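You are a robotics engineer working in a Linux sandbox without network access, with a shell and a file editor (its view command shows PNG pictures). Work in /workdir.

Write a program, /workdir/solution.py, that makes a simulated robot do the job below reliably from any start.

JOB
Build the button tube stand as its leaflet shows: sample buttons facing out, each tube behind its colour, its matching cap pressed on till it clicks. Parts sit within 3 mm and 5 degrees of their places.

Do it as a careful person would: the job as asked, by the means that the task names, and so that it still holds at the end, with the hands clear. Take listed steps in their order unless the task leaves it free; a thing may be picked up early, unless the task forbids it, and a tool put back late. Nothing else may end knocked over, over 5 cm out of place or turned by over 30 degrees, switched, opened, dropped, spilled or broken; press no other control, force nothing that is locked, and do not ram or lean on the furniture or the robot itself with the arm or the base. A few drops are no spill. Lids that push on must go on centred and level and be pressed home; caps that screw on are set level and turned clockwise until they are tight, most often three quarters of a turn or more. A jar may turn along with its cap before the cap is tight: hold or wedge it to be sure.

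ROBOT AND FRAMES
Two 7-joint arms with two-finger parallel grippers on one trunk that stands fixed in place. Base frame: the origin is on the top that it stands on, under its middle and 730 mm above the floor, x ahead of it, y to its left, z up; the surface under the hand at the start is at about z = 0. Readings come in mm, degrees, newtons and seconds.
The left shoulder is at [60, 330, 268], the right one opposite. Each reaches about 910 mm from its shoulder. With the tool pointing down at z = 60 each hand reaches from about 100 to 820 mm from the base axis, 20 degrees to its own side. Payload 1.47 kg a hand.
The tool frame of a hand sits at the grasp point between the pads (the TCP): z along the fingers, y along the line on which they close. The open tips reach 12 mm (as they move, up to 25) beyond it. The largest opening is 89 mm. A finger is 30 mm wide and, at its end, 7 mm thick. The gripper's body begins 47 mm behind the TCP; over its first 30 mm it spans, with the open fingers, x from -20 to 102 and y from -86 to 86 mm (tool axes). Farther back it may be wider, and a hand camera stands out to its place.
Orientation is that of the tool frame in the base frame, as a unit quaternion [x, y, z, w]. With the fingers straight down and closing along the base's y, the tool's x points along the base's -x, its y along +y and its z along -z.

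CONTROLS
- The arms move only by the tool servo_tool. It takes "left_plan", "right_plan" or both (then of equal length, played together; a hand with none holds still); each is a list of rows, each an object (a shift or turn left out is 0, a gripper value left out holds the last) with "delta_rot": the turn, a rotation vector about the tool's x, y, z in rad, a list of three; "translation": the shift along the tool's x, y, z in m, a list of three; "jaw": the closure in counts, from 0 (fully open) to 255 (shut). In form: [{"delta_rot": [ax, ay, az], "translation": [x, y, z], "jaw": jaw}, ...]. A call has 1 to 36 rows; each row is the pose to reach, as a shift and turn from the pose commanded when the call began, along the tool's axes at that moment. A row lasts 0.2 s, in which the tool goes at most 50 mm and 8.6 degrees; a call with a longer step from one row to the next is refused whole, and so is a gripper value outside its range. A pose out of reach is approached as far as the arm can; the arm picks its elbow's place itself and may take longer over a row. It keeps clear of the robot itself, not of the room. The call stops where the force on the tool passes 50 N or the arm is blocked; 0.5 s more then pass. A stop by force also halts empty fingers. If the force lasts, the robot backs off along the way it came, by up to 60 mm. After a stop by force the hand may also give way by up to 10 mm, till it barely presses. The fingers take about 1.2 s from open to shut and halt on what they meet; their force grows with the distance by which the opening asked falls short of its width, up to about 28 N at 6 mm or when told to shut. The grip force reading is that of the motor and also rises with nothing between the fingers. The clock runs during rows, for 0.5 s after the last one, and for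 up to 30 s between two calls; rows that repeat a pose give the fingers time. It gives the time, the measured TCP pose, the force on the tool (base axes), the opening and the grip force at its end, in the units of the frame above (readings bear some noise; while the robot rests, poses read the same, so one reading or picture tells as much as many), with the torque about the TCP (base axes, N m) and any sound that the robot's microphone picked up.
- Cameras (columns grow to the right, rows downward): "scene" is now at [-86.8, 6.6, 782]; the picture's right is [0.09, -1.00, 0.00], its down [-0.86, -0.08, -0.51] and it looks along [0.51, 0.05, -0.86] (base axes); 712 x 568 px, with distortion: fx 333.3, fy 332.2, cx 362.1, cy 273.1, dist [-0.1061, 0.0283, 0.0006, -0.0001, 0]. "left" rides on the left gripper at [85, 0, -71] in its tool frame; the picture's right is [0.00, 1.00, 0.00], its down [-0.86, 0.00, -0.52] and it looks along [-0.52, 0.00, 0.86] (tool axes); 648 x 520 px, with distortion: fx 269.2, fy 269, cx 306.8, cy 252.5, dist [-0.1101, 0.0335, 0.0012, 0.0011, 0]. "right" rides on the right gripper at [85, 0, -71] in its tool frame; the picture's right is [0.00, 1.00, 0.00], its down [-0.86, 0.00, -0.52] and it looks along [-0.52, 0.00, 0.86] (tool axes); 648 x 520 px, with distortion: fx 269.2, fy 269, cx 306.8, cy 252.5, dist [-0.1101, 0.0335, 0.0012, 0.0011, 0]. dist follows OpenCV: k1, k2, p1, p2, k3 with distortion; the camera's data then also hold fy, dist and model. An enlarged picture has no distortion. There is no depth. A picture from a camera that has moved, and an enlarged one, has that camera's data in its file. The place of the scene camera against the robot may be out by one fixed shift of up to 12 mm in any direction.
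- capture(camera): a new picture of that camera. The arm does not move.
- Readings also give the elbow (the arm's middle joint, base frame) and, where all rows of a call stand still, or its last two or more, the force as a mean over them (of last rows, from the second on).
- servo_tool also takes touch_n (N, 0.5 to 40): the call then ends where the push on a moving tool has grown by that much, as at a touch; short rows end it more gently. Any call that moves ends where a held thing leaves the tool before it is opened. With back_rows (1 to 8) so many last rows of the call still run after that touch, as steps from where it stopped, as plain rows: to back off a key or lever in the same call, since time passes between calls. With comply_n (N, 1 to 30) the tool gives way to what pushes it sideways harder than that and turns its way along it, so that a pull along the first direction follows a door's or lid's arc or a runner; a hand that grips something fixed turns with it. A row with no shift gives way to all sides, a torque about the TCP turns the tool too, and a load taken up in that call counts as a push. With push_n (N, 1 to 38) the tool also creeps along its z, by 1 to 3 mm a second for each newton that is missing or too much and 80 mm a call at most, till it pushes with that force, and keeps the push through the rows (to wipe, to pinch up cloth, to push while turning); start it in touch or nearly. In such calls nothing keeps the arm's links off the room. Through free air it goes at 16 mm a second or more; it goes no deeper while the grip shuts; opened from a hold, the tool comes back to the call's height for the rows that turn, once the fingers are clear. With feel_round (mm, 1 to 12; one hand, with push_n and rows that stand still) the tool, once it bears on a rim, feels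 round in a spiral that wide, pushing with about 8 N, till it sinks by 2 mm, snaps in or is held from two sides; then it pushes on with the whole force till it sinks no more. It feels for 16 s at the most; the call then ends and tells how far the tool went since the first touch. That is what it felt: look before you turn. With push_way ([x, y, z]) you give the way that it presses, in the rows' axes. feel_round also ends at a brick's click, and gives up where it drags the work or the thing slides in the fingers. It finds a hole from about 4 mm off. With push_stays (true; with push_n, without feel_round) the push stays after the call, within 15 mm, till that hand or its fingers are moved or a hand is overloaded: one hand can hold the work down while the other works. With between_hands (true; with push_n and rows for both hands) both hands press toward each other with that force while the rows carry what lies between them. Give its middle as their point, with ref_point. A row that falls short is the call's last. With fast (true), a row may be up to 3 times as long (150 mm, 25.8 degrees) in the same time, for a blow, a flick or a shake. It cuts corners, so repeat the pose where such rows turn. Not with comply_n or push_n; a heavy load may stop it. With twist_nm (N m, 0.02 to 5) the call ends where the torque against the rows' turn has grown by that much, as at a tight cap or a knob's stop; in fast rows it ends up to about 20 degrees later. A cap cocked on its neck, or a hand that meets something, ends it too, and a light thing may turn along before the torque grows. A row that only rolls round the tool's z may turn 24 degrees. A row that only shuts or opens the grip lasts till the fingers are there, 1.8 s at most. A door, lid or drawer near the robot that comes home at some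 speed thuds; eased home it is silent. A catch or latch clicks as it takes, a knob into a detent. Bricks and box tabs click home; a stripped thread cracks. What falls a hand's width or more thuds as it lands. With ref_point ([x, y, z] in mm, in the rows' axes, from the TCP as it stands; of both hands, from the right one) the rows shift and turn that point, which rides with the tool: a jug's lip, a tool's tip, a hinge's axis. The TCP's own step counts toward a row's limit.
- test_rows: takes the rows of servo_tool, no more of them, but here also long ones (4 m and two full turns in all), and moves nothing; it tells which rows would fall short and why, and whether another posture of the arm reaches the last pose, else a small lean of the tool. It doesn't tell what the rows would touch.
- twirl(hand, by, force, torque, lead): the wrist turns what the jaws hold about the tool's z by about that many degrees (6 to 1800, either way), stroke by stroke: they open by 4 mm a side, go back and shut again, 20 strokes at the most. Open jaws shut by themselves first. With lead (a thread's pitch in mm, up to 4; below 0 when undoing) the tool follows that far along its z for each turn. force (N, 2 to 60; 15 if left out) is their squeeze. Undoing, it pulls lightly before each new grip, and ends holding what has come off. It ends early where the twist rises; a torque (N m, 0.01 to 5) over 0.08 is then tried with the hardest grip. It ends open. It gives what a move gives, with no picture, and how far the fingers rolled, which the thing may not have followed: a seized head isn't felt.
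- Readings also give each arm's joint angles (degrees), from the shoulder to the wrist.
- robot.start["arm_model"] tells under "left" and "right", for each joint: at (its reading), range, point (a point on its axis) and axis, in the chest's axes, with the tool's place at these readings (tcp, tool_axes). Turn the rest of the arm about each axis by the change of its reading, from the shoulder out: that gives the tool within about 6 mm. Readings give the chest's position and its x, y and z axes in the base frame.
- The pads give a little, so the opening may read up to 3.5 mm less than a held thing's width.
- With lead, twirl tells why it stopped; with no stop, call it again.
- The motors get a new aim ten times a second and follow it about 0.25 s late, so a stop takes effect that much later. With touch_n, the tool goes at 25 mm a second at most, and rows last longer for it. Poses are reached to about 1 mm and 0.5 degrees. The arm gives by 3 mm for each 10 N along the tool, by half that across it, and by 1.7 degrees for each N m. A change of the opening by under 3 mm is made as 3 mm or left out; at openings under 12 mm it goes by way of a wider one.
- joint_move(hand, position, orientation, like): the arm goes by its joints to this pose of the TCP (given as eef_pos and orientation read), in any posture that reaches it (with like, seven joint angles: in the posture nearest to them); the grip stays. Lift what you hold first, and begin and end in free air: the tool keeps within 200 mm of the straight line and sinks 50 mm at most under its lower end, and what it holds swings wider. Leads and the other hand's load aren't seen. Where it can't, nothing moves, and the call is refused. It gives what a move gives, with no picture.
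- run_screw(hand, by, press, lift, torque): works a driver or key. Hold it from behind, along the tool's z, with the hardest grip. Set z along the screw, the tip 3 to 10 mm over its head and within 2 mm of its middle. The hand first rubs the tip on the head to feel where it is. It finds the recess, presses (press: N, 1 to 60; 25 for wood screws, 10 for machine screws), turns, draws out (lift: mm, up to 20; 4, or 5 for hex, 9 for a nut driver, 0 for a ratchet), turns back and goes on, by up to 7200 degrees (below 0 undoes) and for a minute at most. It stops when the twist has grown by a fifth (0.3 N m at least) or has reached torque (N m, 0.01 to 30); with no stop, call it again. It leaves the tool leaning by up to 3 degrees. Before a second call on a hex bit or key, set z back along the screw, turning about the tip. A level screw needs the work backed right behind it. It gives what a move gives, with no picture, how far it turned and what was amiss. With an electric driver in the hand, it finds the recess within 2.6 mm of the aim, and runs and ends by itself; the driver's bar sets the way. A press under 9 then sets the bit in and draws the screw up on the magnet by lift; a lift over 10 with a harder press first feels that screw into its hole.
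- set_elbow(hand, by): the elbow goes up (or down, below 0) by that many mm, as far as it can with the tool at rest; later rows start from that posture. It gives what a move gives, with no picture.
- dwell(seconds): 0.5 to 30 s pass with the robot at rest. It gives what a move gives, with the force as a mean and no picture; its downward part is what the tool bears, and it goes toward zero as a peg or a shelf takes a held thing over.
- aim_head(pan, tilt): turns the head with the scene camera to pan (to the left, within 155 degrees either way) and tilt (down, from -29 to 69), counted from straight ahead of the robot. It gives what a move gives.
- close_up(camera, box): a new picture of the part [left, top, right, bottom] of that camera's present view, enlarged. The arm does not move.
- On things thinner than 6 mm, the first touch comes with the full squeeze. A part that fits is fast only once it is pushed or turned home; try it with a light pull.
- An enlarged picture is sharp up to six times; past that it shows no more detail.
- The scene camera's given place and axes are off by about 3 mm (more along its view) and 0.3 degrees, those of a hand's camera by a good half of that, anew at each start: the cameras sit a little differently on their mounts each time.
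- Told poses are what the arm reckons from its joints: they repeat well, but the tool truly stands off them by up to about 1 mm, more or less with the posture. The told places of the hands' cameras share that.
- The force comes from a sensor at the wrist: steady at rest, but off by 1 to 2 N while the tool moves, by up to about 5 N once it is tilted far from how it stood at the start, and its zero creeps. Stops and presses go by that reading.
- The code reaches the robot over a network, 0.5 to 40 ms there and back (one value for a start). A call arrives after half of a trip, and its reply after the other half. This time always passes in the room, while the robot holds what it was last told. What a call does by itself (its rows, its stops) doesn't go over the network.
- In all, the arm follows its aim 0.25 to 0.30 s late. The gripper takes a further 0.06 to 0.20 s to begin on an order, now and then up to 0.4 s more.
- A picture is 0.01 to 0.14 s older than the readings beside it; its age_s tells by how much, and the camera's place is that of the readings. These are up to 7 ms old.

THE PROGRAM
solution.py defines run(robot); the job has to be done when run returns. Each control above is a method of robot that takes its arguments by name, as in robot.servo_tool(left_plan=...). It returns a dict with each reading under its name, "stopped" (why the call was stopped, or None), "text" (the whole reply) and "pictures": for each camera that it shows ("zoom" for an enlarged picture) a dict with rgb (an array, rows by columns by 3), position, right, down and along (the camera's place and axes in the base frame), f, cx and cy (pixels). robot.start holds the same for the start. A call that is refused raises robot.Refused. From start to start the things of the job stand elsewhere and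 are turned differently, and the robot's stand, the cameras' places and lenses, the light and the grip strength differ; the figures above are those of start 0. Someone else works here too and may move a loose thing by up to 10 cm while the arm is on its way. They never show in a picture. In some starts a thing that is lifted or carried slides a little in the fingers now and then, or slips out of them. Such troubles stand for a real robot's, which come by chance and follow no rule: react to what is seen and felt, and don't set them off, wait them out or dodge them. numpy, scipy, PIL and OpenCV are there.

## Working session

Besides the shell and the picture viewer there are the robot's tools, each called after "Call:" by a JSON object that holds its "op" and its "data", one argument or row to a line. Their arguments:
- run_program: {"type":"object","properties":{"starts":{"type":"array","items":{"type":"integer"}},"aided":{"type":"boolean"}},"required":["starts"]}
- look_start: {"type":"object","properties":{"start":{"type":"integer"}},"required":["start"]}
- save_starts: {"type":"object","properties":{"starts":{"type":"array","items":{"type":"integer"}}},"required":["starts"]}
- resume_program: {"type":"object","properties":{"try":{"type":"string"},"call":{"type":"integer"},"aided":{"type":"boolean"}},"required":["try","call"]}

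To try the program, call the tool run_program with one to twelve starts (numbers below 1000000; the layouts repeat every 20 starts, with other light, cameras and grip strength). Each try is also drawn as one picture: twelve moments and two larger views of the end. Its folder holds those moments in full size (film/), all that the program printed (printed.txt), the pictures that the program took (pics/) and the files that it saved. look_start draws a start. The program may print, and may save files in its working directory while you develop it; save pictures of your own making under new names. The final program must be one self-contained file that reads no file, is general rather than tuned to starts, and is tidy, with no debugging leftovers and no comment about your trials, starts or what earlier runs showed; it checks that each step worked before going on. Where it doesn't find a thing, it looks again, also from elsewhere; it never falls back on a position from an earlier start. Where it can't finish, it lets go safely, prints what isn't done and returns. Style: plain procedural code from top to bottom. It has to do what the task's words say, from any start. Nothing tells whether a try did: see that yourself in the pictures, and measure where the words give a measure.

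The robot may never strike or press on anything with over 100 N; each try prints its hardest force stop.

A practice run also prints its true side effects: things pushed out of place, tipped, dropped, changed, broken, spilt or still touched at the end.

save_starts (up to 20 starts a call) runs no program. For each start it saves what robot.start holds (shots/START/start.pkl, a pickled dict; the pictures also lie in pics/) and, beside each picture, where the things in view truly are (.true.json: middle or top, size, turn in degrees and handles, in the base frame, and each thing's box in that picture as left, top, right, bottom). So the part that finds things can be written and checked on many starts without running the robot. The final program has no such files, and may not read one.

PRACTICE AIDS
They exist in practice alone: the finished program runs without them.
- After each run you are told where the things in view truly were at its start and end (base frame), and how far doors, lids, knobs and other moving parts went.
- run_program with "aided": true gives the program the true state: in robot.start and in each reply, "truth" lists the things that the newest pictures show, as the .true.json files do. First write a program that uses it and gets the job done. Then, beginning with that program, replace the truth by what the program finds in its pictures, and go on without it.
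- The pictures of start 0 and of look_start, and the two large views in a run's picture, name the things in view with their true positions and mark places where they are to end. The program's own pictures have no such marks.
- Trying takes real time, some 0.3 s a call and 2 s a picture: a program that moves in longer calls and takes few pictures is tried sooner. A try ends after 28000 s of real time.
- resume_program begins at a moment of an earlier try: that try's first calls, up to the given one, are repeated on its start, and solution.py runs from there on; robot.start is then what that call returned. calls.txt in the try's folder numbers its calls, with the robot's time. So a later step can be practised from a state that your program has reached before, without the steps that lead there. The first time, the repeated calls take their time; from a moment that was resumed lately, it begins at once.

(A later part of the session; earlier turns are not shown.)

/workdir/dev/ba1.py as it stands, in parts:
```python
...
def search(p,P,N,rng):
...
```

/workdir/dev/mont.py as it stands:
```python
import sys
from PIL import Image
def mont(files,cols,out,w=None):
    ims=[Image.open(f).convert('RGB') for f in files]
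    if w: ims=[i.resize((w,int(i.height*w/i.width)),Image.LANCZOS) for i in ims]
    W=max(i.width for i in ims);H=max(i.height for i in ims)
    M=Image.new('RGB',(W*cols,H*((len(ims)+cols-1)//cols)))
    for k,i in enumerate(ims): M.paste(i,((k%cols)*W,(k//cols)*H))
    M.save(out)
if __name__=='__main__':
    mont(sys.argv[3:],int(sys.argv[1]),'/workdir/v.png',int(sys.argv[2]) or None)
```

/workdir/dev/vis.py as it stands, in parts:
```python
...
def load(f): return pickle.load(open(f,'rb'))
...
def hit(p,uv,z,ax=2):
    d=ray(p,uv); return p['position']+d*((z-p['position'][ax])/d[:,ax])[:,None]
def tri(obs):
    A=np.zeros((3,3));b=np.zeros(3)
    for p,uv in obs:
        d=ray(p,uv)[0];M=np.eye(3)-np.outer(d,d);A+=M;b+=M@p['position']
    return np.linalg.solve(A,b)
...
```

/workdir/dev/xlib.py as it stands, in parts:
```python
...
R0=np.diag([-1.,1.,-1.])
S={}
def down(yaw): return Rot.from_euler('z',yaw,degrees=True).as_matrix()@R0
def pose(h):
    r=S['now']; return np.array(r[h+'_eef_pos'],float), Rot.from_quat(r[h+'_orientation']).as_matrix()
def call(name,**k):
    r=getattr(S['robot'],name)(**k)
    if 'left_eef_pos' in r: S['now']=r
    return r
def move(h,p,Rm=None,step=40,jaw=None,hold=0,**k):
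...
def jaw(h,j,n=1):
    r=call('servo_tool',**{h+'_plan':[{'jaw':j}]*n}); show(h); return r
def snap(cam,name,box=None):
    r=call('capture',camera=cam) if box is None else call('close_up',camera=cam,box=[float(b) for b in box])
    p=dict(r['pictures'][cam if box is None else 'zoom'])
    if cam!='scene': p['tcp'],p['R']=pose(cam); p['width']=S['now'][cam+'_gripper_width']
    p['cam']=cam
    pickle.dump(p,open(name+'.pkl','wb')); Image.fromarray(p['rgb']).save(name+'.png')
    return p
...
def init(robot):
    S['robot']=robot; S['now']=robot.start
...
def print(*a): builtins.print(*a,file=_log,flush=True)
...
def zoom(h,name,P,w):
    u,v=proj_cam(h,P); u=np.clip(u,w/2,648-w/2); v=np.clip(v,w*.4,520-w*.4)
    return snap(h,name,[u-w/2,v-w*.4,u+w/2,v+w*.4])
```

View /workdir/v.png

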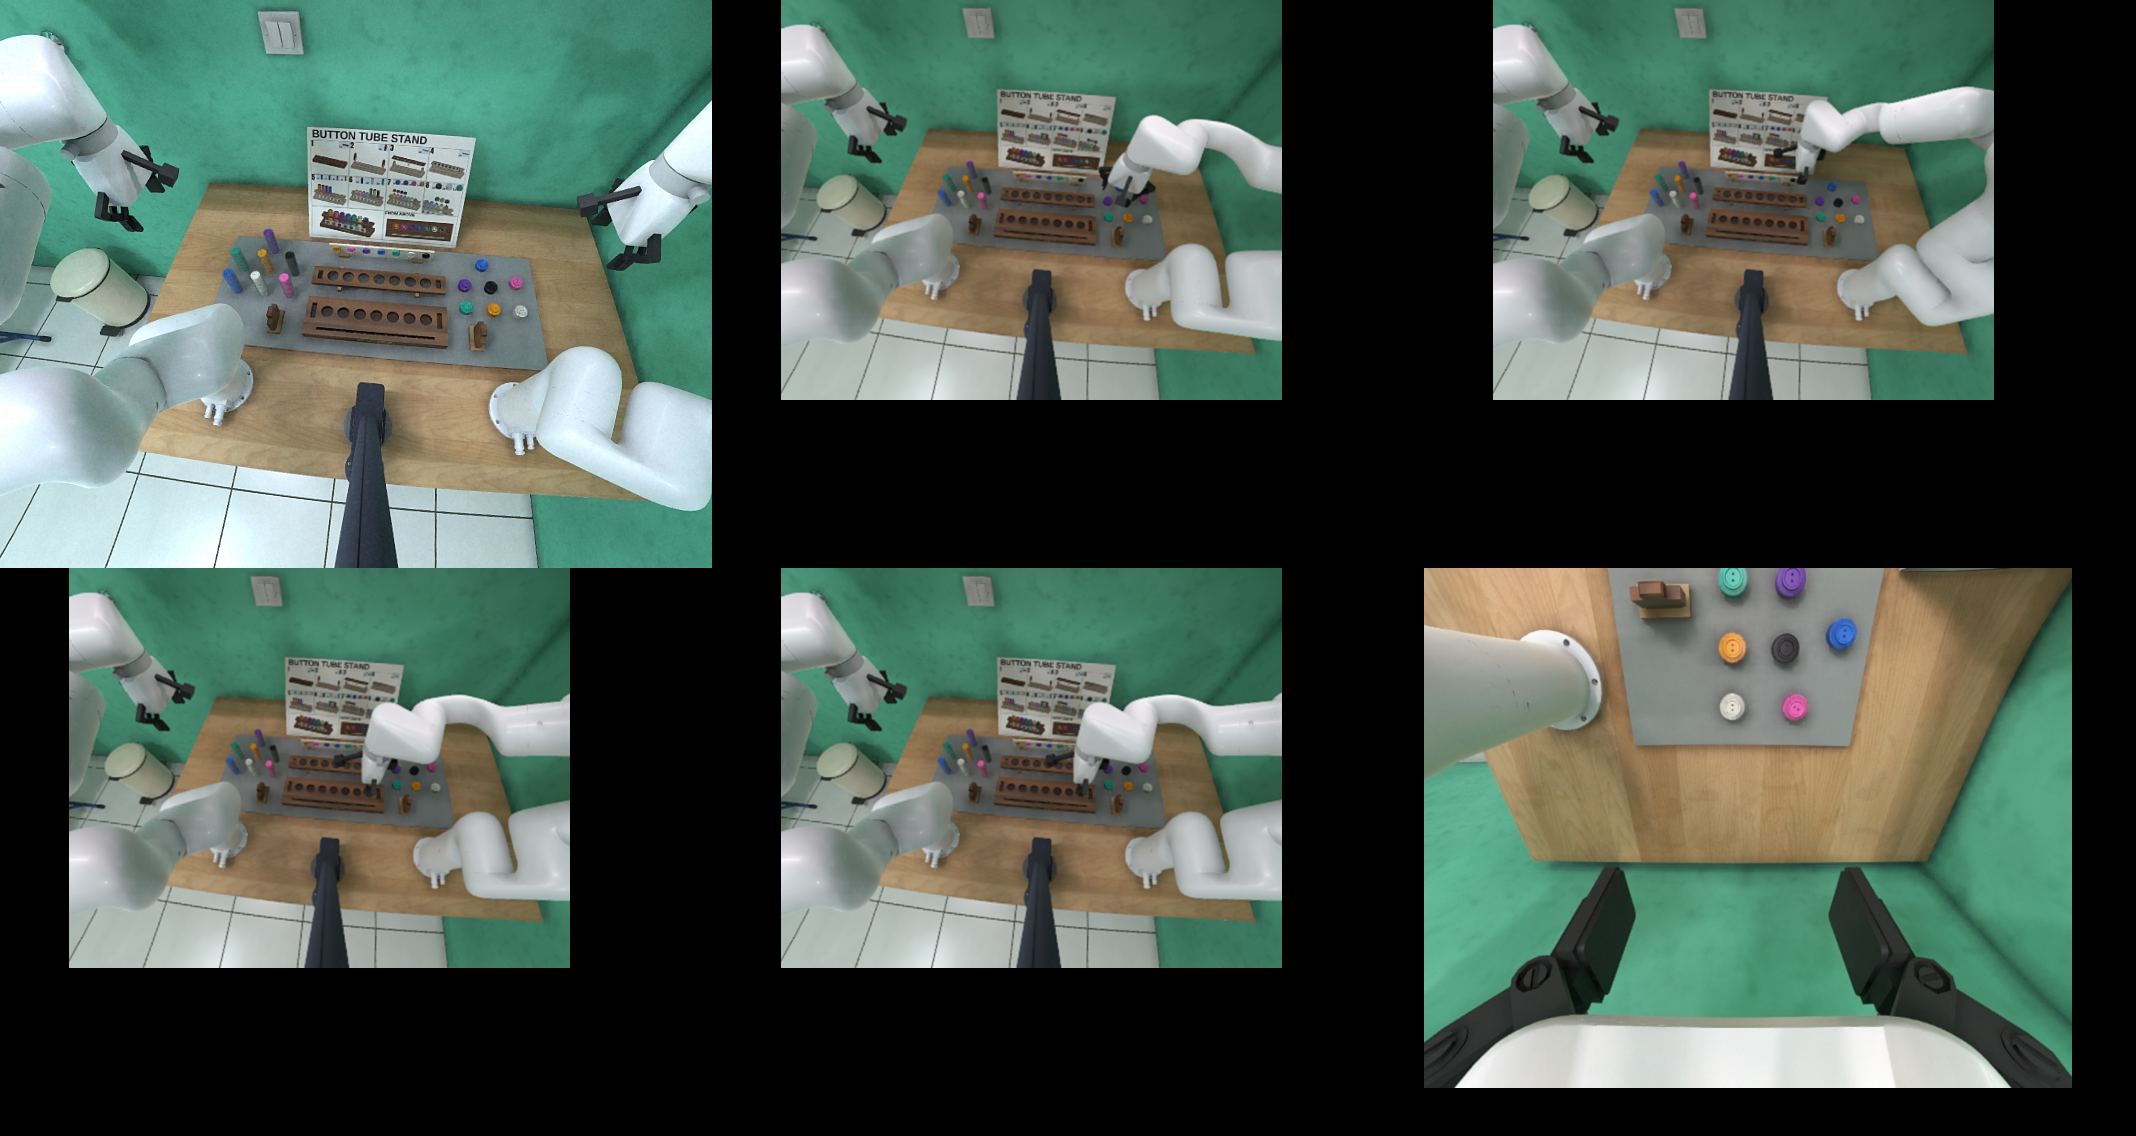

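```bash
cd /workdir/dev; cat > kin.py <<'EOF'
import numpy as np, pickle
from scipy.spatial.transform import Rotation as Rot
st=pickle.load(open('/workdir/shots/0/start.pkl','rb'))
def fk(h,q):
    m=st['arm_model'][h]; P=np.array(m['point']+[m['tcp']],float); A=np.array(m['axis'],float); Rt=np.array(m['tool_axes'],float).T
    for i in range(7):
        R=Rot.from_rotvec(A[i]/np.linalg.norm(A[i])*np.radians(q[i]-m['at'][i])).as_matrix()
        P[i+1:]=(P[i+1:]-P[i])@R.T+P[i]; A[i+1:]=A[i+1:]@R.T; Rt=R@Rt
    return P+[0,0,268.2],Rt
def swivel(h,q):
    P,_=fk(h,q); s,e,w=P[0],P[3],P[4]; a=(w-s)/np.linalg.norm(w-s); up=np.array([0,0,1])-a*a[2]; up/=np.linalg.norm(up); v=e-s
    return np.degrees(np.arctan2(v@np.cross(a,up),v@up))
EOF
python3 -c "
from kin import *
from vis import *
import re,ast
np.set_printoptions(precision=0,suppress=True,linewidth=200)
for f in ['../runs/005_start0/log.txt']:
  for l in open(f).readlines()[:13]:
    h=l.split()[0]; q=ast.literal_eval(re.search(r' J (\[.*?\])',l).group(1)); P,_=fk(h,q); print(h,'tcp',P[7],'j3',P[2],'elbow',P[3],'wrist',P[4],'swivel %.0f'%swivel(h,q))
print(fk('right',[0]*7)[0])
d='../runs/005_start0/'
r=load(d+'rfull.pkl'); s=load(d+'scene.pkl')
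print(hit(r,[(1534-1424,860-568),(1926-1424,861-568),(1636-1424,745-568),(1850-1424,745-568)],3))
print(hit(s,[(209,182),(584,209),(672,500),(310,236),(457,248)],3))
v=load('../runs/004_start0/v0_full.pkl'); l=pickle.load(open('../shots/0/start.pkl','rb'))['pictures']['left']
print('leaflet top',tri([(s,(307,127)),(l,(359,441))]),tri([(s,(476,137)),(l,(30,441))]),'bottom',tri([(s,(310,236)),(l,(347,237))]),tri([(s,(457,248)),(l,(108,237))]))
"

```

```text
left tcp [299. 450. 330.] j3 [-118.  251.  487.] elbow [-83. 268. 522.] wrist [230. 417. 576.] swivel -2
right tcp [ 260. -246.  200.] j3 [ -54. -571.  389.] elbow [ -20. -567.  429.] wrist [ 215. -307.  447.] swivel 49
right tcp [ 220. -245.  130.] j3 [ -82. -570.  358.] elbow [ -49. -574.  399.] wrist [ 179. -308.  377.] swivel 48
right tcp [ 245. -233.  132.] j3 [ -30. -590.  369.] elbow [  10. -590.  404.] wrist [ 211. -303.  378.] swivel 56
right tcp [ 244. -228.  134.] j3 [ -30. -590.  369.] elbow [   9. -590.  404.] wrist [ 210. -303.  379.] swivel 56
right tcp [ 300. -261.  151.] j3 [ -51. -549.  428.] elbow [  -9. -548.  458.] wrist [ 250. -319.  397.] swivel 47
right tcp [ 299. -260.   70.] j3 [ -23. -513.  481.] elbow [  26. -515.  499.] wrist [ 254. -319.  317.] swivel 38
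right tcp [ 330. -225.  150.] j3 [  29. -572.  431.] elbow [  75. -562.  454.] wrist [ 292. -292.  397.] swivel 53
right tcp [ 329. -225.   70.] j3 [  53. -551.  461.] elbow [ 104. -543.  471.] wrist [ 297. -294.  317.] swivel 48
right tcp [ 330. -225.  150.] j3 [  -1. -534.  469.] elbow [  45. -524.  493.] wrist [ 284. -285.  397.] swivel 40
right tcp [ 439. -140.  100.] j3 [ 110. -396.  549.] elbow [ 157. -371.  547.] wrist [ 385. -193.  347.] swivel 17
right tcp [ 400. -151.   99.] j3 [ 113. -466.  522.] elbow [ 160. -442.  525.] wrist [ 360. -215.  346.] swivel 31
right tcp [ 252. -100.  151.] j3 [  60. -499.  508.] elbow [  93. -466.  531.] wrist [ 228. -170.  398.] swivel 25
[[  60. -330.  268.]
 [  60. -330.  268.]
 [  60. -330.  561.]
 [ 113. -330.  561.]
 [  35. -330.  904.]
 [  35. -330.  904.]
 [ -41. -330. 1001.]
 [ -41. -330. 1150.]]
[[ -96. -648.    3.]
 [ 691. -650.    3.]
 [ 157. -423.    3.]
 [ 479. -422.    3.]]
[[ 682.  593.    3.]
 [ 679. -647.    3.]
 [-117. -643.    3.]
 [ 484.  211.    3.]
 [ 480. -216.    3.]]
leaflet top [634. 209. 263.] [ 647. -213.  261.] bottom [517. 221. -40.] [ 494. -221.   -8.]
```

```bash
cd /workdir; cat >> dev/xlib.py <<'EOF'
def natural(h,p,yaw):
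    s=1 if h=='left' else -1
    j1=-s*np.degrees(np.arctan2(p[1]-s*330,p[0]-60)); r=np.hypot(p[1]-s*330,p[0]-60)-76; z=p[2]+246.7-268.2
    L1,L2=np.hypot(52.5,293),np.hypot(77.5,342.5); D=np.hypot(r,z)
    d1=np.arctan2(r,z)-np.arccos(np.clip((L1*L1+D*D-L2*L2)/(2*L1*D),-1,1)); bend=np.arccos(np.clip((D*D-L1*L1-L2*L2)/(2*L1*L2),-1,1))
    j2=np.degrees(d1-np.arctan2(52.5,293)); j4=np.degrees(d1+bend+np.arctan2(77.5,342.5))-j2
    return [float(v) for v in [j1,j2,0,j4,0,180-j2-j4,(j1+s*yaw)%360-180]]
def jmove(h,p,yaw):
    q=natural(h,p,yaw); print('like',np.round(q))
    r=call('joint_move',hand=h,position=[float(v) for v in p],orientation=list(Rot.from_matrix(down(yaw)).as_quat()),like=q)
    show(h,p); return r
def show(h,p=None):
    r=S['now']; q,Rm=pose(h)
    e=Rot.from_matrix(Rm@R0.T).as_euler('xyz',degrees=True)
    print(h[0],r['clock'],'' if p is None else np.round(p,1),'at',q,np.round(e,2),'F',r[h+'_wrist_force'],'M',r[h+'_moment'],'w',r[h+'_gripper_width'],r[h+'_grasp_force'],'J',np.round(r[h+'_joint angles']).astype(int),'E',np.round(r[h+'_elbow']).astype(int),r['stopped'] or '',{k:v for k,v in r.items() if k not in S['robot'].start and 'allow' not in k} or '')
EOF
cat > dev/e3.py <<'EOF'
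def run(robot):
    init(robot)
    jmove('left',[300,450,330],90)
    h='right'
    jmove(h,[400,-245,200],-90)
    for p in [[300,-245,200],[300,-245,130],[250,-245,130],[300,-365,60+70],[253,0,150],[253,120,150],[438,0,150],[300,-245,150]]:
        move(h,p,-90)
    r=call('set_elbow',hand=h,by=200); show(h); print(r['text'][:300])
    move(h,[300,-295,100],-90)
    r=call('set_elbow',hand=h,by=200); show(h)
    move(h,[253,0,150],-90)
    r=call('set_elbow',hand=h,by=200); show(h)
    print('steps')
    def st(t=(0,0,0),w=(0,0,0),n=1,**k):
        a=pose(h); call('servo_tool',right_plan=[{'translation':list(np.array(t)/1000),'delta_rot':list(np.radians(w))}]*n,**k); b=pose(h)
        print(t,w,n,'->',a[1].T@(b[0]-a[0]),np.degrees(Rot.from_matrix(a[1].T@b[1]).as_rotvec()),'cum',A[1].T@(b[0]-A[0]))
    A=pose(h)
    for d in [1.2,-1.2,1.4,-1.2,1.4,-1.2,1.4,-1.2,2,-1.8,2,-1.8,2,-1.8,3,-3.2,3,-3.2,3,-3.2,5,-4.7,5,-4.7,5,-4.7]: st((d,0,0))
    for d in [(.2,0,3),(.2,0,-3),(.2,0,3),(.2,0,-3),(0,.2,3),(0,.2,-3),(0,.2,3),(0,.2,-3)]: st(d)
    for d in [1,-.9,1,-.9,1,-.9,2,-2.1,2,-2.1]: st(w=(0,0,d))
EOF
cat dev/xlib.py dev/e3.py > solution.py
```

```text
(no output)
```

Call:
{"op": "run_program", "data": {
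  "starts": [0],
  "aided": true
}}

```text
start 0: the program ran to its end; ended at 57 s after 59 calls; force stops 0; side effects: none; picture: runs/006_start0/film.png
truly, at the start (base frame, mm): holed plate middle [355.0, 0.0, 26.0], turned -90.0 degrees; sample strip middle [438.0, 0.0, 31.0], turned -90.0 degrees; end piece middle [220.0, 245.0, 45.0], turned -90.0 degrees; end piece middle [220.0, -245.0, 45.0], turned -90.0 degrees; orange button tube middle [365.0, 295.0, 54.0], turned -90.0 degrees; pink button tube middle [300.0, 225.0, 54.0], turned -90.0 degrees; purple button tube middle [430.0, 295.0, 54.0], turned -90.0 degrees; blue button tube middle [300.0, 365.0, 54.0], turned -90.0 degrees; teal button tube middle [365.0, 365.0, 54.0], turned -90.0 degrees; white button tube middle [300.0, 295.0, 54.0], turned -90.0 degrees; black button tube middle [365.0, 225.0, 54.0], turned -90.0 degrees; orange tube cap middle [300.0, -295.0, 19.0], turned -90.0 degrees; pink tube cap middle [384.0, -365.0, 19.0], turned 150.0 degrees; purple tube cap middle [365.0, -225.0, 19.0], turned -90.0 degrees; blue tube cap middle [433.0, -277.0, 19.0], turned 91.0 degrees; teal tube cap middle [300.0, -225.0, 19.0], turned -90.0 degrees
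truly, at the end (base frame, mm): holed plate middle [355.0, 0.0, 26.0], turned -90.0 degrees; sample strip middle [438.0, 0.0, 31.0], turned -90.0 degrees; end piece middle [220.0, 245.0, 45.0], turned -90.0 degrees; end piece middle [220.0, -245.0, 45.0], turned -90.0 degrees; orange button tube middle [365.0, 295.0, 54.0], turned -90.0 degrees; pink button tube middle [300.0, 225.0, 54.0], turned -90.0 degrees; purple button tube middle [430.0, 295.0, 54.0], turned -90.0 degrees; blue button tube middle [300.0, 365.0, 54.0], turned -90.0 degrees; teal button tube middle [365.0, 365.0, 54.0], turned -90.0 degrees; white button tube middle [300.0, 295.0, 54.0], turned -90.0 degrees; black button tube middle [365.0, 225.0, 54.0], turned -90.0 degrees; orange tube cap middle [300.0, -295.0, 19.0], turned -90.0 degrees; pink tube cap middle [384.0, -365.0, 19.0], turned 150.0 degrees; purple tube cap middle [365.0, -225.0, 19.0], turned -90.0 degrees; blue tube cap middle [433.0, -277.0, 19.0], turned 91.0 degrees; teal tube cap middle [300.0, -225.0, 19.0], turned -90.0 degrees
```

```bash
cd /workdir; d=$(ls -d runs/* | tail -1); cat $d/log.txt | sed -e 's/ F .* J / J /; s/{.truth.*//' | cut -c1-200
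```

```text
like [ -27.  -41.    0.  135.    0.   86. -117.]
l 2.5 [300 450 330] at [299.8 449.7 329.6] [-0.24 -0.08 90.  ] J [ -27  -42    0  136    0   86 -117] E [-78 258 522]  
like [ 14. -21.   0. 143.   0.  58. -76.]
r 4.5 [ 400 -245  200] at [ 400.1 -244.7  199.9] [ -0.08  -0.24 -90.4 ] J [ 14 -21   0 143   0  59 -75] E [   5 -344  560]  
r 5.7 [ 300 -245  200] at [ 299.6 -246.4  199.6] [  0.08   0.24 -89.68] J [ 17 -44   2 158   2  66 -73] E [-101 -377  514]  
r 6.7 [ 300 -245  130] at [ 299.8 -245.2  130.2] [ -0.32   0.16 -89.84] J [ 17 -37   2 166   2  51 -72] E [ -70 -369  533]  
r 7.7 [ 250 -245  130] at [ 249.9 -244.6  129.2] [  0.65  -0.33 -89.84] J [ 21 -53   5 174   4  59 -69] E [-132 -398  485]  
r 9.0 [ 300 -365  130] at [ 299.7 -365.6  130. ] [ -0.24   0.4  -90.16] J [  3 -41 -13 168 -10  53 -91] E [ -95 -348  522]  
r 11.6 [253   0 150] at [253.7   1.2 148.8] [ -0.08  -0.41 -90.32] J [ 30 -11  29 141   7  49 -36] E [  37 -314  564]  
r 12.9 [253 120 150] at [252.1 119.7 149.8] [  0.24   0.08 -89.84] J [ 34  10  34 120  -8  52 -18] E [ 123 -252  548]  
r 14.7 [438   0 150] at [438.7  -0.1 149.3] [ -0.24   0.08 -89.84] J [ 18  12  24 116  -6  52 -45] E [ 157 -276  544]  
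r 17.1 [ 300 -245  150] at [ 299.9 -245.   149.7] [ -0.08   0.24 -89.84] J [ 10 -40   9 164   8  56 -77] E [ -89 -349  525]  
r 17.9  at [ 300.2 -244.6  149.8] [ -0.24   0.08 -89.84] J [ 10 -40  10 164   8  56 -77] E [ -88 -348  525]  {'right hand out of reach, approached as far as the arm can': 'row 1'}
clock: 17.9
left_eef_pos: [300.0, 449.4, 329.7]
left_orientation: [-0.706, 0.708, 0.0, 0.002]
left_wrist_force: [0.1, -0.1, 0.3]
left_moment: [0.02, 0.01, -0.01]
left_gripper_width: 88.8
left_grasp_force: 0.0
left_joint angles: [-27.2, -41.7, 0.5, 135.5, 0.3, 86.0, -116.9]
left_elbow: [-78.0, 258.0,
r 18.9 [ 300 -295  100] at [ 299.  -294.6  100.1] [  0.08  -0.08 -90.32] J [  5 -36   4 172   3  45 -84] E [ -71 -338  535]  
r 19.8  at [ 298.9 -294.4  100.3] [  0.33  -0.32 -90.33] J [  5 -36   4 172   3  45 -83] E [ -72 -338  535]  {'right hand out of reach, approached as far as the arm can': 'row 1'}
r 22.0 [253   0 150] at [253.1  -0.9 151.7] [ -0.24   0.08 -89.84] J [ 22 -14  37 142  11  50 -39] E [  23 -311  563]  
r 22.9  at [253.1  -1.  151.6] [ -0.08   0.24 -89.84] J [ 22 -14  37 142  11  49 -39] E [  22 -311  563]  {'right hand out of reach, approached as far as the arm can': 'row 1'}
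steps
(1.2, 0, 0) (0, 0, 0) 1 -> [ 1.  -0.1  0.1] [0. 0. 0.] cum [ 1.  -0.1  0.1]
(-1.2, 0, 0) (0, 0, 0) 1 -> [-1.   0.4 -0. ] [0. 0. 0.] cum [-0.   0.3  0.1]
(1.4, 0, 0) (0, 0, 0) 1 -> [ 1.  -0.4  0. ] [0. 0. 0.] cum [ 1.  -0.1  0.1]
(-1.2, 0, 0) (0, 0, 0) 1 -> [-1.   0.1  0.1] [0. 0. 0.] cum [-0.   0.   0.2]
(1.4, 0, 0) (0, 0, 0) 1 -> [1.7  0.   0.01] [0. 0. 0.] cum [1.7  0.01 0.21]
(-1.2, 0, 0) (0, 0, 0) 1 -> [-0.9 -0.2 -0. ] [0. 0. 0.] cum [ 0.8 -0.2  0.2]
(1.4, 0, 0) (0, 0, 0) 1 -> [ 0.9 -0.1  0.2] [0. 0. 0.] cum [ 1.7  -0.29  0.41]
(-1.2, 0, 0) (0, 0, 0) 1 -> [-1.   0.3  0.1] [0. 0. 0.] cum [0.7 0.  0.5]
(2, 0, 0) (0, 0, 0) 1 -> [ 2.   -0.19  0.21] [0. 0. 0.] cum [ 2.7  -0.19  0.71]
(-1.8, 0, 0) (0, 0, 0) 1 -> [-2.   -0.11 -0.11] [0. 0. 0.] cum [ 0.7 -0.3  0.6]
(2, 0, 0) (0, 0, 0) 1 -> [2.1  1.01 0.01] [0.08 0.08 0.  ] cum [2.8  0.71 0.61]
(-1.8, 0, 0) (0, 0, 0) 1 -> [-1.9  -0.61 -0.01] [-0.08 -0.08 -0.  ] cum [0.9 0.1 0.6]
(2, 0, 0) (0, 0, 0) 1 -> [2.3  0.41 0.11] [0.08 0.08 0.  ] cum [3.2  0.51 0.71]
(-1.8, 0, 0) (0, 0, 0) 1 -> [-2.19  0.19 -1.01] [-0.08 -0.08 -0.  ] cum [ 1.   0.7 -0.3]
(3, 0, 0) (0, 0, 0) 1 -> [ 3.1  -0.19  0.31] [0. 0. 0.] cum [4.1  0.51 0.02]
(-3.2, 0, 0) (0, 0, 0) 1 -> [-3.   -0.01  0.09] [0. 0. 0.] cum [1.1 0.5 0.1]
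(3, 0, 0) (0, 0, 0) 1 -> [ 3.3  -0.19  0.01] [0.08 0.08 0.  ] cum [4.4  0.31 0.12]
(-3.2, 0, 0) (0, 0, 0) 1 -> [-3.4   0.19 -0.02] [-0.08 -0.08 -0.  ] cum [1.  0.5 0.1]
(3, 0, 0) (0, 0, 0) 1 -> [ 3.2  -0.49  0.11] [0.08 0.08 0.  ] cum [4.2  0.01 0.22]
(-3.2, 0, 0) (0, 0, 0) 1 -> [-2.9   0.39  0.28] [-0.08 -0.08 -0.  ] cum [1.3 0.4 0.5]
(5, 0, 0) (0, 0, 0) 1 -> [ 4.1  -0.59  0.12] [0.08 0.08 0.  ] cum [ 5.4  -0.18  0.62]
(-4.7, 0, 0) (0, 0, 0) 1 -> [-4.2   0.69 -0.33] [-0.08 -0.08 -0.  ] cum [1.2 0.5 0.3]
(5, 0, 0) (0, 0, 0) 1 -> [ 4.4  -0.69  0.32] [0.08 0.08 0.  ] cum [ 5.6  -0.18  0.62]
(-4.7, 0, 0) (0, 0, 0) 1 -> [-4.5   0.39 -0.03] [-0.08 -0.08 -0.  ] cum [1.1 0.2 0.6]
(5, 0, 0) (0, 0, 0) 1 -> [ 5.1  -0.39 -0.08] [0.08 0.08 0.  ] cum [ 6.2  -0.18  0.53]
(-4.7, 0, 0) (0, 0, 0) 1 -> [-4.9   0.49 -0.13] [-0.08 -0.08 -0.  ] cum [1.3  0.3  0.41]
(0.2, 0, 3) (0, 0, 0) 1 -> [0.09 0.2  2.6 ] [0. 0. 0.] cum [1.39 0.51 3.01]
(0.2, 0, -3) (0, 0, 0) 1 -> [ 0.01 -0.1  -3.4 ] [0. 0. 0.] cum [ 1.4   0.4  -0.39]
(0.2, 0, 3) (0, 0, 0) 1 -> [ 1.09 -0.09  3.2 ] [0.08 0.08 0.  ] cum [2.49 0.31 2.81]
(0.2, 0, -3) (0, 0, 0) 1 -> [-0.08 -0.11 -3.  ] [-0.08 -0.08 -0.  ] cum [ 2.4   0.21 -0.19]
(0, 0.2, 3) (0, 0, 0) 1 -> [-0.01  0.    3.2 ] [0.08 0.08 0.  ] cum [2.39 0.21 3.01]
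(0, 0.2, -3) (0, 0, 0) 1 -> [-0.08 -0.11 -3.  ] [-0.08 -0.08 -0.  ] cum [2.3  0.11 0.01]
(0, 0.2, 3) (0, 0, 0) 1 -> [0.39 0.11 3.4 ] [0.08 0.08 0.  ] cum [2.68 0.21 3.41]
(0, 0.2, -3) (0, 0, 0) 1 -> [-0.08  1.19 -3.3 ] [-0.08 -0.08 -0.  ] cum [2.6  1.41 0.11]
(0, 0, 0) (0, 0, 1) 1 -> [ 0.1 -0.1  0.2] [0.08 0.08 1.05] cum [2.7  1.31 0.31]
(0, 0, 0) (0, 0, -0.9) 1 -> [-0.1  0.1 -0. ] [-0.08 -0.08 -0.97] cum [2.59 1.41 0.31]
(0, 0, 0) (0, 0, 1) 1 -> [-0.  -0.1  0.2] [-0.   0.   1.3] cum [2.59 1.31 0.51]
(0, 0, 0) (0, 0, -0.9) 1 -> [0. 0. 0.] [ 0.08  0.08 -1.13] cum [2.59 1.31 0.51]
(0, 0, 0) (0, 0, 1) 1 -> [-0.  -0.1  0.1] [-0.    0.    1.05] cum [2.59 1.21 0.61]
(0, 0, 0) (0, 0, -0.9) 1 -> [ 0.   0.1 -0. ] [ 0.   -0.   -0.73] cum [2.59 1.31 0.61]
(0, 0, 0) (0, 0, 2) 1 -> [ 0.01 -0.   -1.  ] [-0.09 -0.08  1.7 ] cum [ 2.6   1.31 -0.39]
(0, 0, 0) (0, 0, -2.1) 1 -> [-0.1  0.   0.1] [ 0.09  0.08 -1.94] cum [ 2.5   1.31 -0.29]
(0, 0, 0) (0, 0, 2) 1 -> [-0.  -0.1  0.1] [-0.01  0.    1.78] cum [ 2.5   1.21 -0.19]
(0, 0, 0) (0, 0, -2.1) 1 -> [ 0.01  0.2  -0.1 ] [-0.08 -0.08 -1.94] cum [ 2.5   1.41 -0.29]
```

```bash
cd /workdir/dev; python3 -c "
from vis import *
np.set_printoptions(precision=1,suppress=True,linewidth=200)
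d='../runs/005_start0/'
e0,e1,c3,c4,s5,s6=[load(d+n+'.pkl') for n in 'e0 e1 c3 c4 s5 s6'.split()]
print('holder top',tri([(e0,(196,144)),(e1,(953-648,77))]),tri([(e0,(463,146)),(e1,(1137-648,259))]))
print('body bottom',tri([(e0,(216,188)),(e1,(928-648,127))]),tri([(e0,(442,190)),(e1,(1096-648,277))]))
print('shoulder',tri([(e0,(193,275)),(e1,(847-648,235))]) ,tri([(e0,(466,277)),(e1,(1095-648,366))]),tri([(e0,(461,329)),(e1,(1053-648,399))]))
print('on y plane',hit(e0,[(216,188),(442,190),(193,275),(466,277),(265,276),(395,277),(260,321),(399,323)],-239,1))
print('top',hit(e0,[(273,337),(386,338),(273,377),(384,378)],80))
print('holder',hit(e0,[(196,144),(463,146),(239,183),(419,185)],21))
print('cap', hit(c3,[(333,808-520),(333,867-520)],28), hit(c3,[(211,832-520),(456,832-520),(333,945-520),(333,731-520)],30),hit(c3,[(161,805-520),(505,805-520),(333,647-520),(333,965-520)],25))
print('strip', hit(s5,[(970-648,915-520),(1006-648,915-520),(970-648,0),(1016-648,0)],53))
print(hit(s6,[(1531-1296,740-520),(1560-1296,866-520),(1635-1296,772-520),(1838-1296,686-520)],437.5,0))
"
cd ../runs/005_start0; python3 ../../dev/mont.py 2 0 c4.png sf6.png
```

```text
holder top [ 192.2 -225.9   32.6] [ 249.4 -229.    26.1]
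body bottom [ 195.3 -238.8   27.3] [ 245.3 -238.5   28.1]
shoulder [ 194.6 -247.5   60.4] [ 245.1 -238.    66.8] [ 245.5 -250.4   65.2]
on y plane [[ 195.4 -239.    27.3]
 [ 245.5 -239.    27.5]
 [ 195.3 -239.    65.6]
 [ 245.4 -239.    65.6]
 [ 208.6 -239.    65.7]
 [ 232.4 -239.    65.7]
 [ 208.6 -239.    80.7]
 [ 232.  -239.    81. ]]
top [[ 210.7 -242.7   80. ]
 [ 230.  -242.7   80. ]
 [ 210.5 -251.3   80. ]
 [ 230.1 -251.3   80. ]]
holder [[ 190.7 -231.2   21. ]
 [ 250.3 -231.2   21. ]
 [ 199.9 -240.6   21. ]
 [ 241.1 -240.8   21. ]]
cap [[ 300.2 -224.2   28. ]
 [ 300.3 -230.3   28. ]] [[ 289.1 -225.8   30. ]
 [ 311.4 -225.7   30. ]
 [ 300.3 -237.6   30. ]
 [ 300.2 -216.1   30. ]] [[ 284.  -225.3   25. ]
 [ 316.4 -225.2   25. ]
 [ 300.1 -210.2   25. ]
 [ 300.4 -242.8   25. ]]
strip [[ 436.9 -141.2   53. ]
 [ 443.  -141.2   53. ]
 [ 436.8  -76.8   53. ]
 [ 442.8  -76.8   53. ]]
[[ 437.5 -139.9   11.3]
 [ 437.5 -139.6   52.6]
 [ 437.5 -120.2   36.1]
 [ 437.5  -79.3   36.1]]
```

View /workdir/v.png

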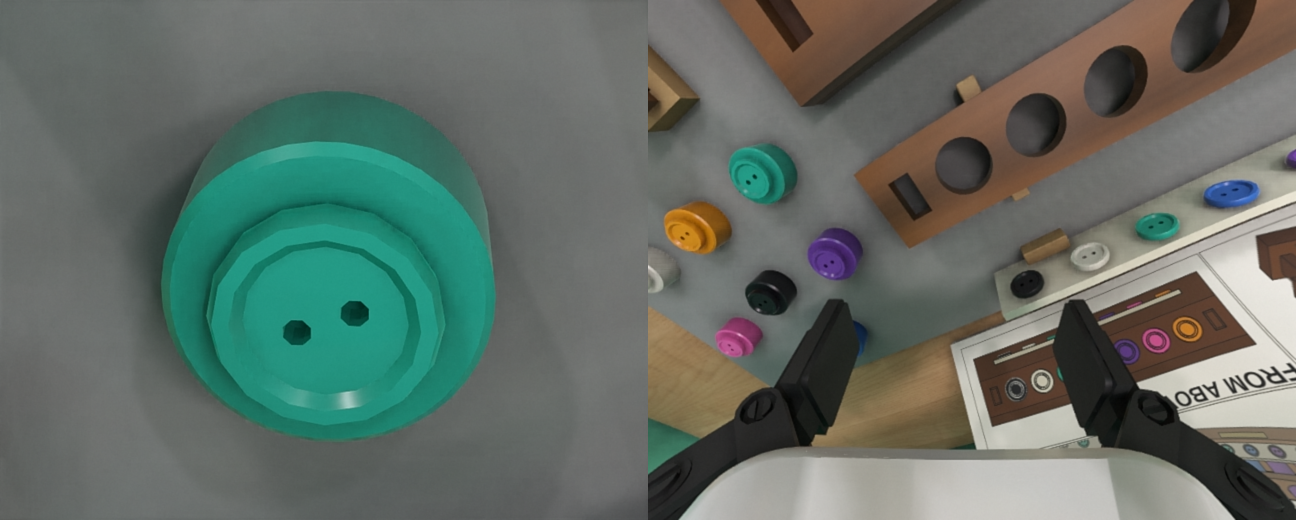

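```bash
cd /workdir; python3 - <<'EOF'
import sys; sys.path.insert(0,'dev')
from vis import *
np.set_printoptions(precision=1,suppress=True,linewidth=200)
for j,uv in [(0,[(82,606-520),(104,606-520),(537,605-520),(558,605-520)]),(120,[(836-648,575-520),(858-648,575-520),(1074-648,574-520),(1095-648,574-520)]),(255,[(1590-1296,572-520),(1609-1296,572-520),(1620-1296,572-520),(1640-1296,572-520)])]:
    p=load(f'runs/004_start0/f{j}.pkl'); q=dict(p); R=p['R']; q['position']=R.T@(p['position']-p['tcp'])
    for k in('right','down','along'): q[k]=R.T@p[k]
    print(j,p['width'],q['position'],hit(q,uv,15,0).tolist())
EOF
cat >> dev/xlib.py <<'EOF'
def cnt(w): return int(round(np.interp(w,[0,26,46.7,68.1,88.8],[255,180,120,60,0])))
def yaw_of(h):
    R=pose(h)[1]; return np.degrees(np.arctan2(-R[1,0],-R[0,0]))%360
def exact(h,p,yaw,tol=.35,n=6):
    for i in range(n):
        q,Rm=pose(h); e=np.array(p,float)-q
        if np.abs(e[:2]).max()<tol: return
        move(h,q+e*[1,1,0]+[0,0,e[2]],yaw)
def full(r): print('   TEXT:',' | '.join(l for l in r['text'].split('\n') if not l.startswith(('left','right','chest','head','clock','truth')) )[:500])
def truth(h,name):
    r=call('capture',camera='scene'); print([ (t['name'],t['centre'],t['yaw'],t['tilt']) for t in r['truth'] if name in t['name']] if isinstance(r['truth'],list) else r['truth'])
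EOF
cat > dev/e4.py <<'EOF'
def run(robot):
    init(robot)
    for h,o,s in [('right','left',1),('left','right',-1)]:
        jmove(o,[300,s*470,330],180-90*s)
        jmove(h,[260,-s*50,260],180)
        move(h,[220,245*s,160],180,jaw=cnt(40))
        move(h,[220,245*s,76],180,touch_n=8)
        full(jaw(h,255))
        zoom(h,f'ep_a{s}',[220,245*s,30],160)
        move(h,[220,245*s,110],180,step=10)
        zoom(h,f'ep_b{s}',[220,245*s,55],160)
        move(h,[252,153*s,110],180)
        zoom(h,f'ep_c{s}',[252,153*s,45],160)
        snap('scene',f'ep_s{s}',[300,280,350,320] if s==1 else [410,295,460,335])
        r=move(h,[252,153*s,76],180,touch_n=8); full(r)
        zoom(h,f'ep_d{s}',[252,153*s,45],160)
        r=call('servo_tool',**{h+'_plan':[{}]*3},push_n=12,feel_round=4); show(h); full(r)
        zoom(h,f'ep_e{s}',[252,153*s,45],160)
        jaw(h,cnt(40))
        move(h,[252,153*s,200],180)
        truth(h,'end')
EOF
cat dev/xlib.py dev/e4.py > solution.py
```

```text
0 88.8 [ 85.2  -1.2 -71. ] [[15.0, -51.979919709830824, 11.498589830574971], [15.0, -47.25625072618525, 11.503853383944886], [15.0, 45.948412162606374, 11.936432796442105], [15.0, 50.480012442592866, 11.941500484277284]]
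120 46.7 [ 85.2  -1.2 -71. ] [[15.0, -31.6886612113249, 22.589204802319188], [15.0, -26.544605780372542, 22.595673100673167], [15.0, 24.06980055168899, 23.048807288972483], [15.0, 29.001360046023265, 23.05503387835759]]
255 0.0 [ 85.2  -1.1 -70.9] [[15.0, -6.847286063273757, 23.895023902471323], [15.0, -2.3634499580276565, 23.900731948026518], [15.0, 0.2326991566789831, 23.904036916599637], [15.0, 4.9534287725380315, 23.910046534049627]]
```

Call:
{"op": "run_program", "data": {
  "starts": [0],
  "aided": true
}}

```text
start 0: the program ran to its end; ended at 70 s after 36 calls; force stops 0; side effects: none; picture: runs/007_start0/film.png
truly, at the start (base frame, mm): holed plate middle [355.0, 0.0, 26.0], turned -90.0 degrees; sample strip middle [438.0, 0.0, 31.0], turned -90.0 degrees; end piece middle [220.0, 245.0, 45.0], turned -90.0 degrees; end piece middle [220.0, -245.0, 45.0], turned -90.0 degrees; orange button tube middle [365.0, 295.0, 54.0], turned -90.0 degrees; pink button tube middle [300.0, 225.0, 54.0], turned -90.0 degrees; purple button tube middle [430.0, 295.0, 54.0], turned -90.0 degrees; blue button tube middle [300.0, 365.0, 54.0], turned -90.0 degrees; teal button tube middle [365.0, 365.0, 54.0], turned -90.0 degrees; white button tube middle [300.0, 295.0, 54.0], turned -90.0 degrees; black button tube middle [365.0, 225.0, 54.0], turned -90.0 degrees; orange tube cap middle [300.0, -295.0, 19.0], turned -90.0 degrees; pink tube cap middle [384.0, -365.0, 19.0], turned 150.0 degrees; purple tube cap middle [365.0, -225.0, 19.0], turned -90.0 degrees; blue tube cap middle [433.0, -277.0, 19.0], turned 91.0 degrees; teal tube cap middle [300.0, -225.0, 19.0], turned -90.0 degrees
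truly, at the end (base frame, mm): holed plate middle [355.0, 0.0, 26.0], turned -90.0 degrees; sample strip middle [438.0, 0.0, 31.0], turned -90.0 degrees; end piece middle [252.0, 152.0, 56.0], turned -90.0 degrees; end piece middle [250.0, -154.0, 56.0], turned -90.0 degrees; orange button tube middle [365.0, 295.0, 54.0], turned -90.0 degrees; pink button tube middle [300.0, 225.0, 54.0], turned -90.0 degrees; purple button tube middle [430.0, 295.0, 54.0], turned -90.0 degrees; blue button tube middle [300.0, 365.0, 54.0], turned -90.0 degrees; teal button tube middle [365.0, 365.0, 54.0], turned -90.0 degrees; white button tube middle [300.0, 295.0, 54.0], turned -90.0 degrees; black button tube middle [365.0, 225.0, 54.0], turned -90.0 degrees; orange tube cap middle [300.0, -295.0, 19.0], turned -90.0 degrees; pink tube cap middle [384.0, -365.0, 19.0], turned 150.0 degrees; purple tube cap middle [365.0, -225.0, 19.0], turned -90.0 degrees; blue tube cap middle [433.0, -277.0, 19.0], turned 91.0 degrees; teal tube cap middle [300.0, -225.0, 19.0], turned -90.0 degrees
```

```bash
cd /workdir; d=$(ls -d runs/* | tail -1); cat $d/log.txt | sed -e 's/{.truth.*//' | cut -c1-330; cd $d; python3 ../../dev/mont.py 3 0 ep_a1.png ep_b1.png ep_c1.png ep_s1.png ep_d1.png ep_e1.png
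```

```text
like [ -30.  -40.    0.  134.    0.   85. -120.]
l 2.5 [300 470 330] at [300.1 470.2 329.7] [-0.24  0.08 89.84] F [0.2, 0.0, 0.3] M [0.01, 0.03, 0.0] w 88.8 0.0 J [ -28  -40   -1  134   -1   85 -120] E [-69 262 527]  
like [ 54. -26.   0. 136.   0.  69.  54.]
r 7.1 [260 -50 260] at [259.9 -50.4 259.2] [  0.11  -0.11 179.89] F [0.0, -0.1, 0.0] M [0.01, 0.01, 0.01] w 88.8 0.2 J [ 51 -26   3 136   2  70  53] E [   7 -390  555]  
r 9.4 [220 245 160] at [219.5 245.4 160.9] [  0.    -0.11 180.  ] F [0.1, 0.2, -0.4] M [-0.02, 0.02, 0.0] w 40.0 0.0 J [64 28 13 91 -7 62 79] E [ 130 -159  502]  
r 13.4 [220 245  76] at [220.9 245.2  76.4] [ -0.11   0.   180.  ] F [0.7, 0.2, 0.1] M [-0.02, 0.11, 0.0] w 40.0 0.1 J [64 35 12 96 -9 51 80] E [ 140 -137  480]  
r 14.8  at [220.9 245.2  76.1] [ -0.11   0.   180.  ] F [0.3, 0.2, 0.2] M [-0.03, 0.05, 0.0] w 12.0 27.7 J [64 35 12 96 -9 51 80] E [ 140 -137  480]  {'left_mean force': [0.19, -0.16, 0.2], 'right_mean force': [0.39, 0.26, 0.22]}
   TEXT: 
r 16.5 [220 245 110] at [219.2 245.6 110.9] [   0.11    0.11 -180.  ] F [0.3, 0.1, -0.2] M [-0.02, 0.04, 0.01] w 12.0 28.1 J [64 32 12 94 -8 55 80] E [ 135 -146  490]  
r 17.9 [252 153 110] at [251.6 151.8 108.9] [  -0.23    0.12 -179.77] F [0.2, 0.1, -0.5] M [-0.04, 0.05, 0.0] w 12.0 27.8 J [ 57  18  12 115  -5  47  72] E [ 127 -208  531]  
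r 20.2 [252 153  76] at [252.6 152.8  87. ] [  -0.23    0.11 -179.89] F [0.5, 0.7, 0.4] M [-0.06, 0.08, 0.0] w 12.0 27.6 J [ 57  20  12 116  -6  44  72] E [ 133 -199  525] stopped in row 1 (right hand): the force on the tool changed by as much as was asked; the commanded pose now lies on the row's line, as far along as the tool 
   TEXT: stopped in row 1 (right hand): the force on the tool changed by as much as was asked; the commanded pose now lies on the row's line, as far along as the tool got
r 37.6  at [252.6 153.8  86.6] [   0.12    0.11 -179.08] F [-3.8, -3.6, 8.5] M [-0.11, 0.15, -0.17] w 12.0 27.8 J [ 57  21  12 116  -6  44  72] E [ 134 -197  524]  {'left_mean force': [0.2, -0.16, 0.16], 'right_mean force': [0.37, -0.97, 7.76], 'the right tool went since the first touch': [-0.4, 0.5, -0.6]}
   TEXT: the right tool went since the first touch: [-0.4, 0.5, -0.6]
r 39.6  at [252.4 153.7  86.6] [   0.      0.23 -179.08] F [0.2, -0.3, 0.0] M [0.04, 0.03, 0.01] w 40.0 0.2 J [ 57  21  12 116  -6  44  72] E [ 133 -198  524]  {'left_mean force': [0.19, -0.16, 0.15], 'right_mean force': [0.23, -0.26, 0.27]}
r 40.7 [252 153 200] at [253.8 151.4 195.1] [ -0.23  -0.12 179.2 ] F [0.4, 0.0, -0.1] M [0.0, 0.07, 0.01] w 40.0 0.1 J [ 55  11  14 109  -3  60  71] E [ 111 -235  546]  
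[('end piece', [252.0, 154.0, 56.0], -89.0, 0), ('end piece', [220.0, -245.0, 45.0], -90.0, 0)]
like [ -30.  -40.    0.  134.    0.   85. -120.]
r 45.3 [ 300 -470  330] at [ 299.7 -469.8  329.4] [  0.16   0.   -90.  ] F [0.6, 0.3, 0.3] M [-0.03, 0.09, 0.0] w 40.0 0.1 J [ -28  -40   -1  134   -1   85 -119] E [ -70 -262  527]  
like [ 54. -26.   0. 136.   0.  69.  54.]
l 49.4 [260  50 260] at [259.8  49.6 259.6] [  0.23  -0.11 180.  ] F [0.2, -0.1, 0.2] M [0.0, 0.03, 0.01] w 88.8 0.1 J [ 52 -26   2 136   1  69  54] E [  9 392 555]  
l 51.6 [ 220 -245  160] at [ 220.3 -244.9  159.1] [  -0.23    0.11 -179.89] F [0.5, 0.0, -0.3] M [0.0, 0.07, 0.0] w 40.5 0.1 J [63 29 14 90 -8 62 80] E [133 159 500]  
l 55.5 [ 220 -245   76] at [ 220.5 -244.1   75.9] [  -0.11    0.23 -179.89] F [0.1, -0.2, 0.5] M [0.03, 0.02, 0.0] w 40.5 0.0 J [65 34 12 96 -9 51 80] E [139 137 480]  
l 57.1  at [ 220.3 -244.1   75.7] [  -0.11    0.23 -179.89] F [-0.1, 0.0, 0.3] M [0.0, -0.01, -0.01] w 12.0 28.2 J [65 34 12 96 -9 51 80] E [139 137 480]  {'left_mean force': [-0.05, -0.14, 0.43], 'right_mean force': [0.61, 0.17, 0.15]}
   TEXT: 
l 58.7 [ 220 -245  110] at [ 220.  -245.1  110.5] [  -0.     -0.34 -179.89] F [0.1, -0.4, -0.5] M [0.07, 0.03, 0.0] w 12.0 27.9 J [64 32 12 94 -8 55 79] E [136 147 490]  
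l 60.1 [ 252 -153  110] at [ 252.2 -152.6  109.1] [  0.11  -0.11 179.66] F [0.3, 0.1, 0.0] M [-0.01, 0.05, 0.01] w 12.0 27.7 J [ 57  18  12 115  -5  47  71] E [127 207 531]  
l 62.0 [ 252 -153   76] at [ 252.2 -153.6   98.3] [ -0.11  -0.12 179.54] F [0.1, 0.4, 0.4] M [0.08, 0.1, 0.02] w 12.0 28.1 J [ 57  19  12 115  -5  46  72] E [130 202 527] stopped in row 1 (left hand): the force on the tool changed by as much as was asked; the commanded pose now lies on the row's line, as far along as the tool go
   TEXT: stopped in row 1 (left hand): the force on the tool changed by as much as was asked; the commanded pose now lies on the row's line, as far along as the tool got
l 67.1  at [ 249.9 -153.9   86.5] [  0.34   0.46 179.66] F [-0.1, 0.3, 1.1] M [0.01, 0.0, 0.01] w 12.0 28.3 J [ 58  20  12 116  -6  44  73] E [131 198 525] stopped in row 3 (left hand): it sank and bears again, or is held from two sides; the commanded pose is now the measured one {'left_mean force': [-1.09, 2.39, 6.93], 'right_m
   TEXT: the left tool went since the first touch: [-2.0, 0.0, -12.0] | stopped in row 3 (left hand): it sank and bears again, or is held from two sides; the commanded pose is now the measured one
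l 68.5  at [ 249.9 -154.    86.4] [  0.23   0.46 179.66] F [0.1, 0.1, 0.1] M [-0.02, 0.01, 0.01] w 40.0 0.0 J [ 58  20  12 116  -6  44  73] E [131 198 525]  {'left_mean force': [0.02, 0.09, 0.31], 'right_mean force': [0.74, 0.12, 0.19]}
l 69.7 [ 252 -153  200] at [ 251.9 -152.4  199.5] [   0.11   -0.23 -179.77] F [0.4, 0.2, -0.2] M [-0.03, 0.06, 0.0] w 40.0 0.0 J [ 56  11  13 108  -3  61  70] E [110 235 546]  
[('end piece', [252.0, 152.0, 56.0], -90.0, 0), ('end piece', [250.0, -154.0, 56.0], -90.0, 0)]
```

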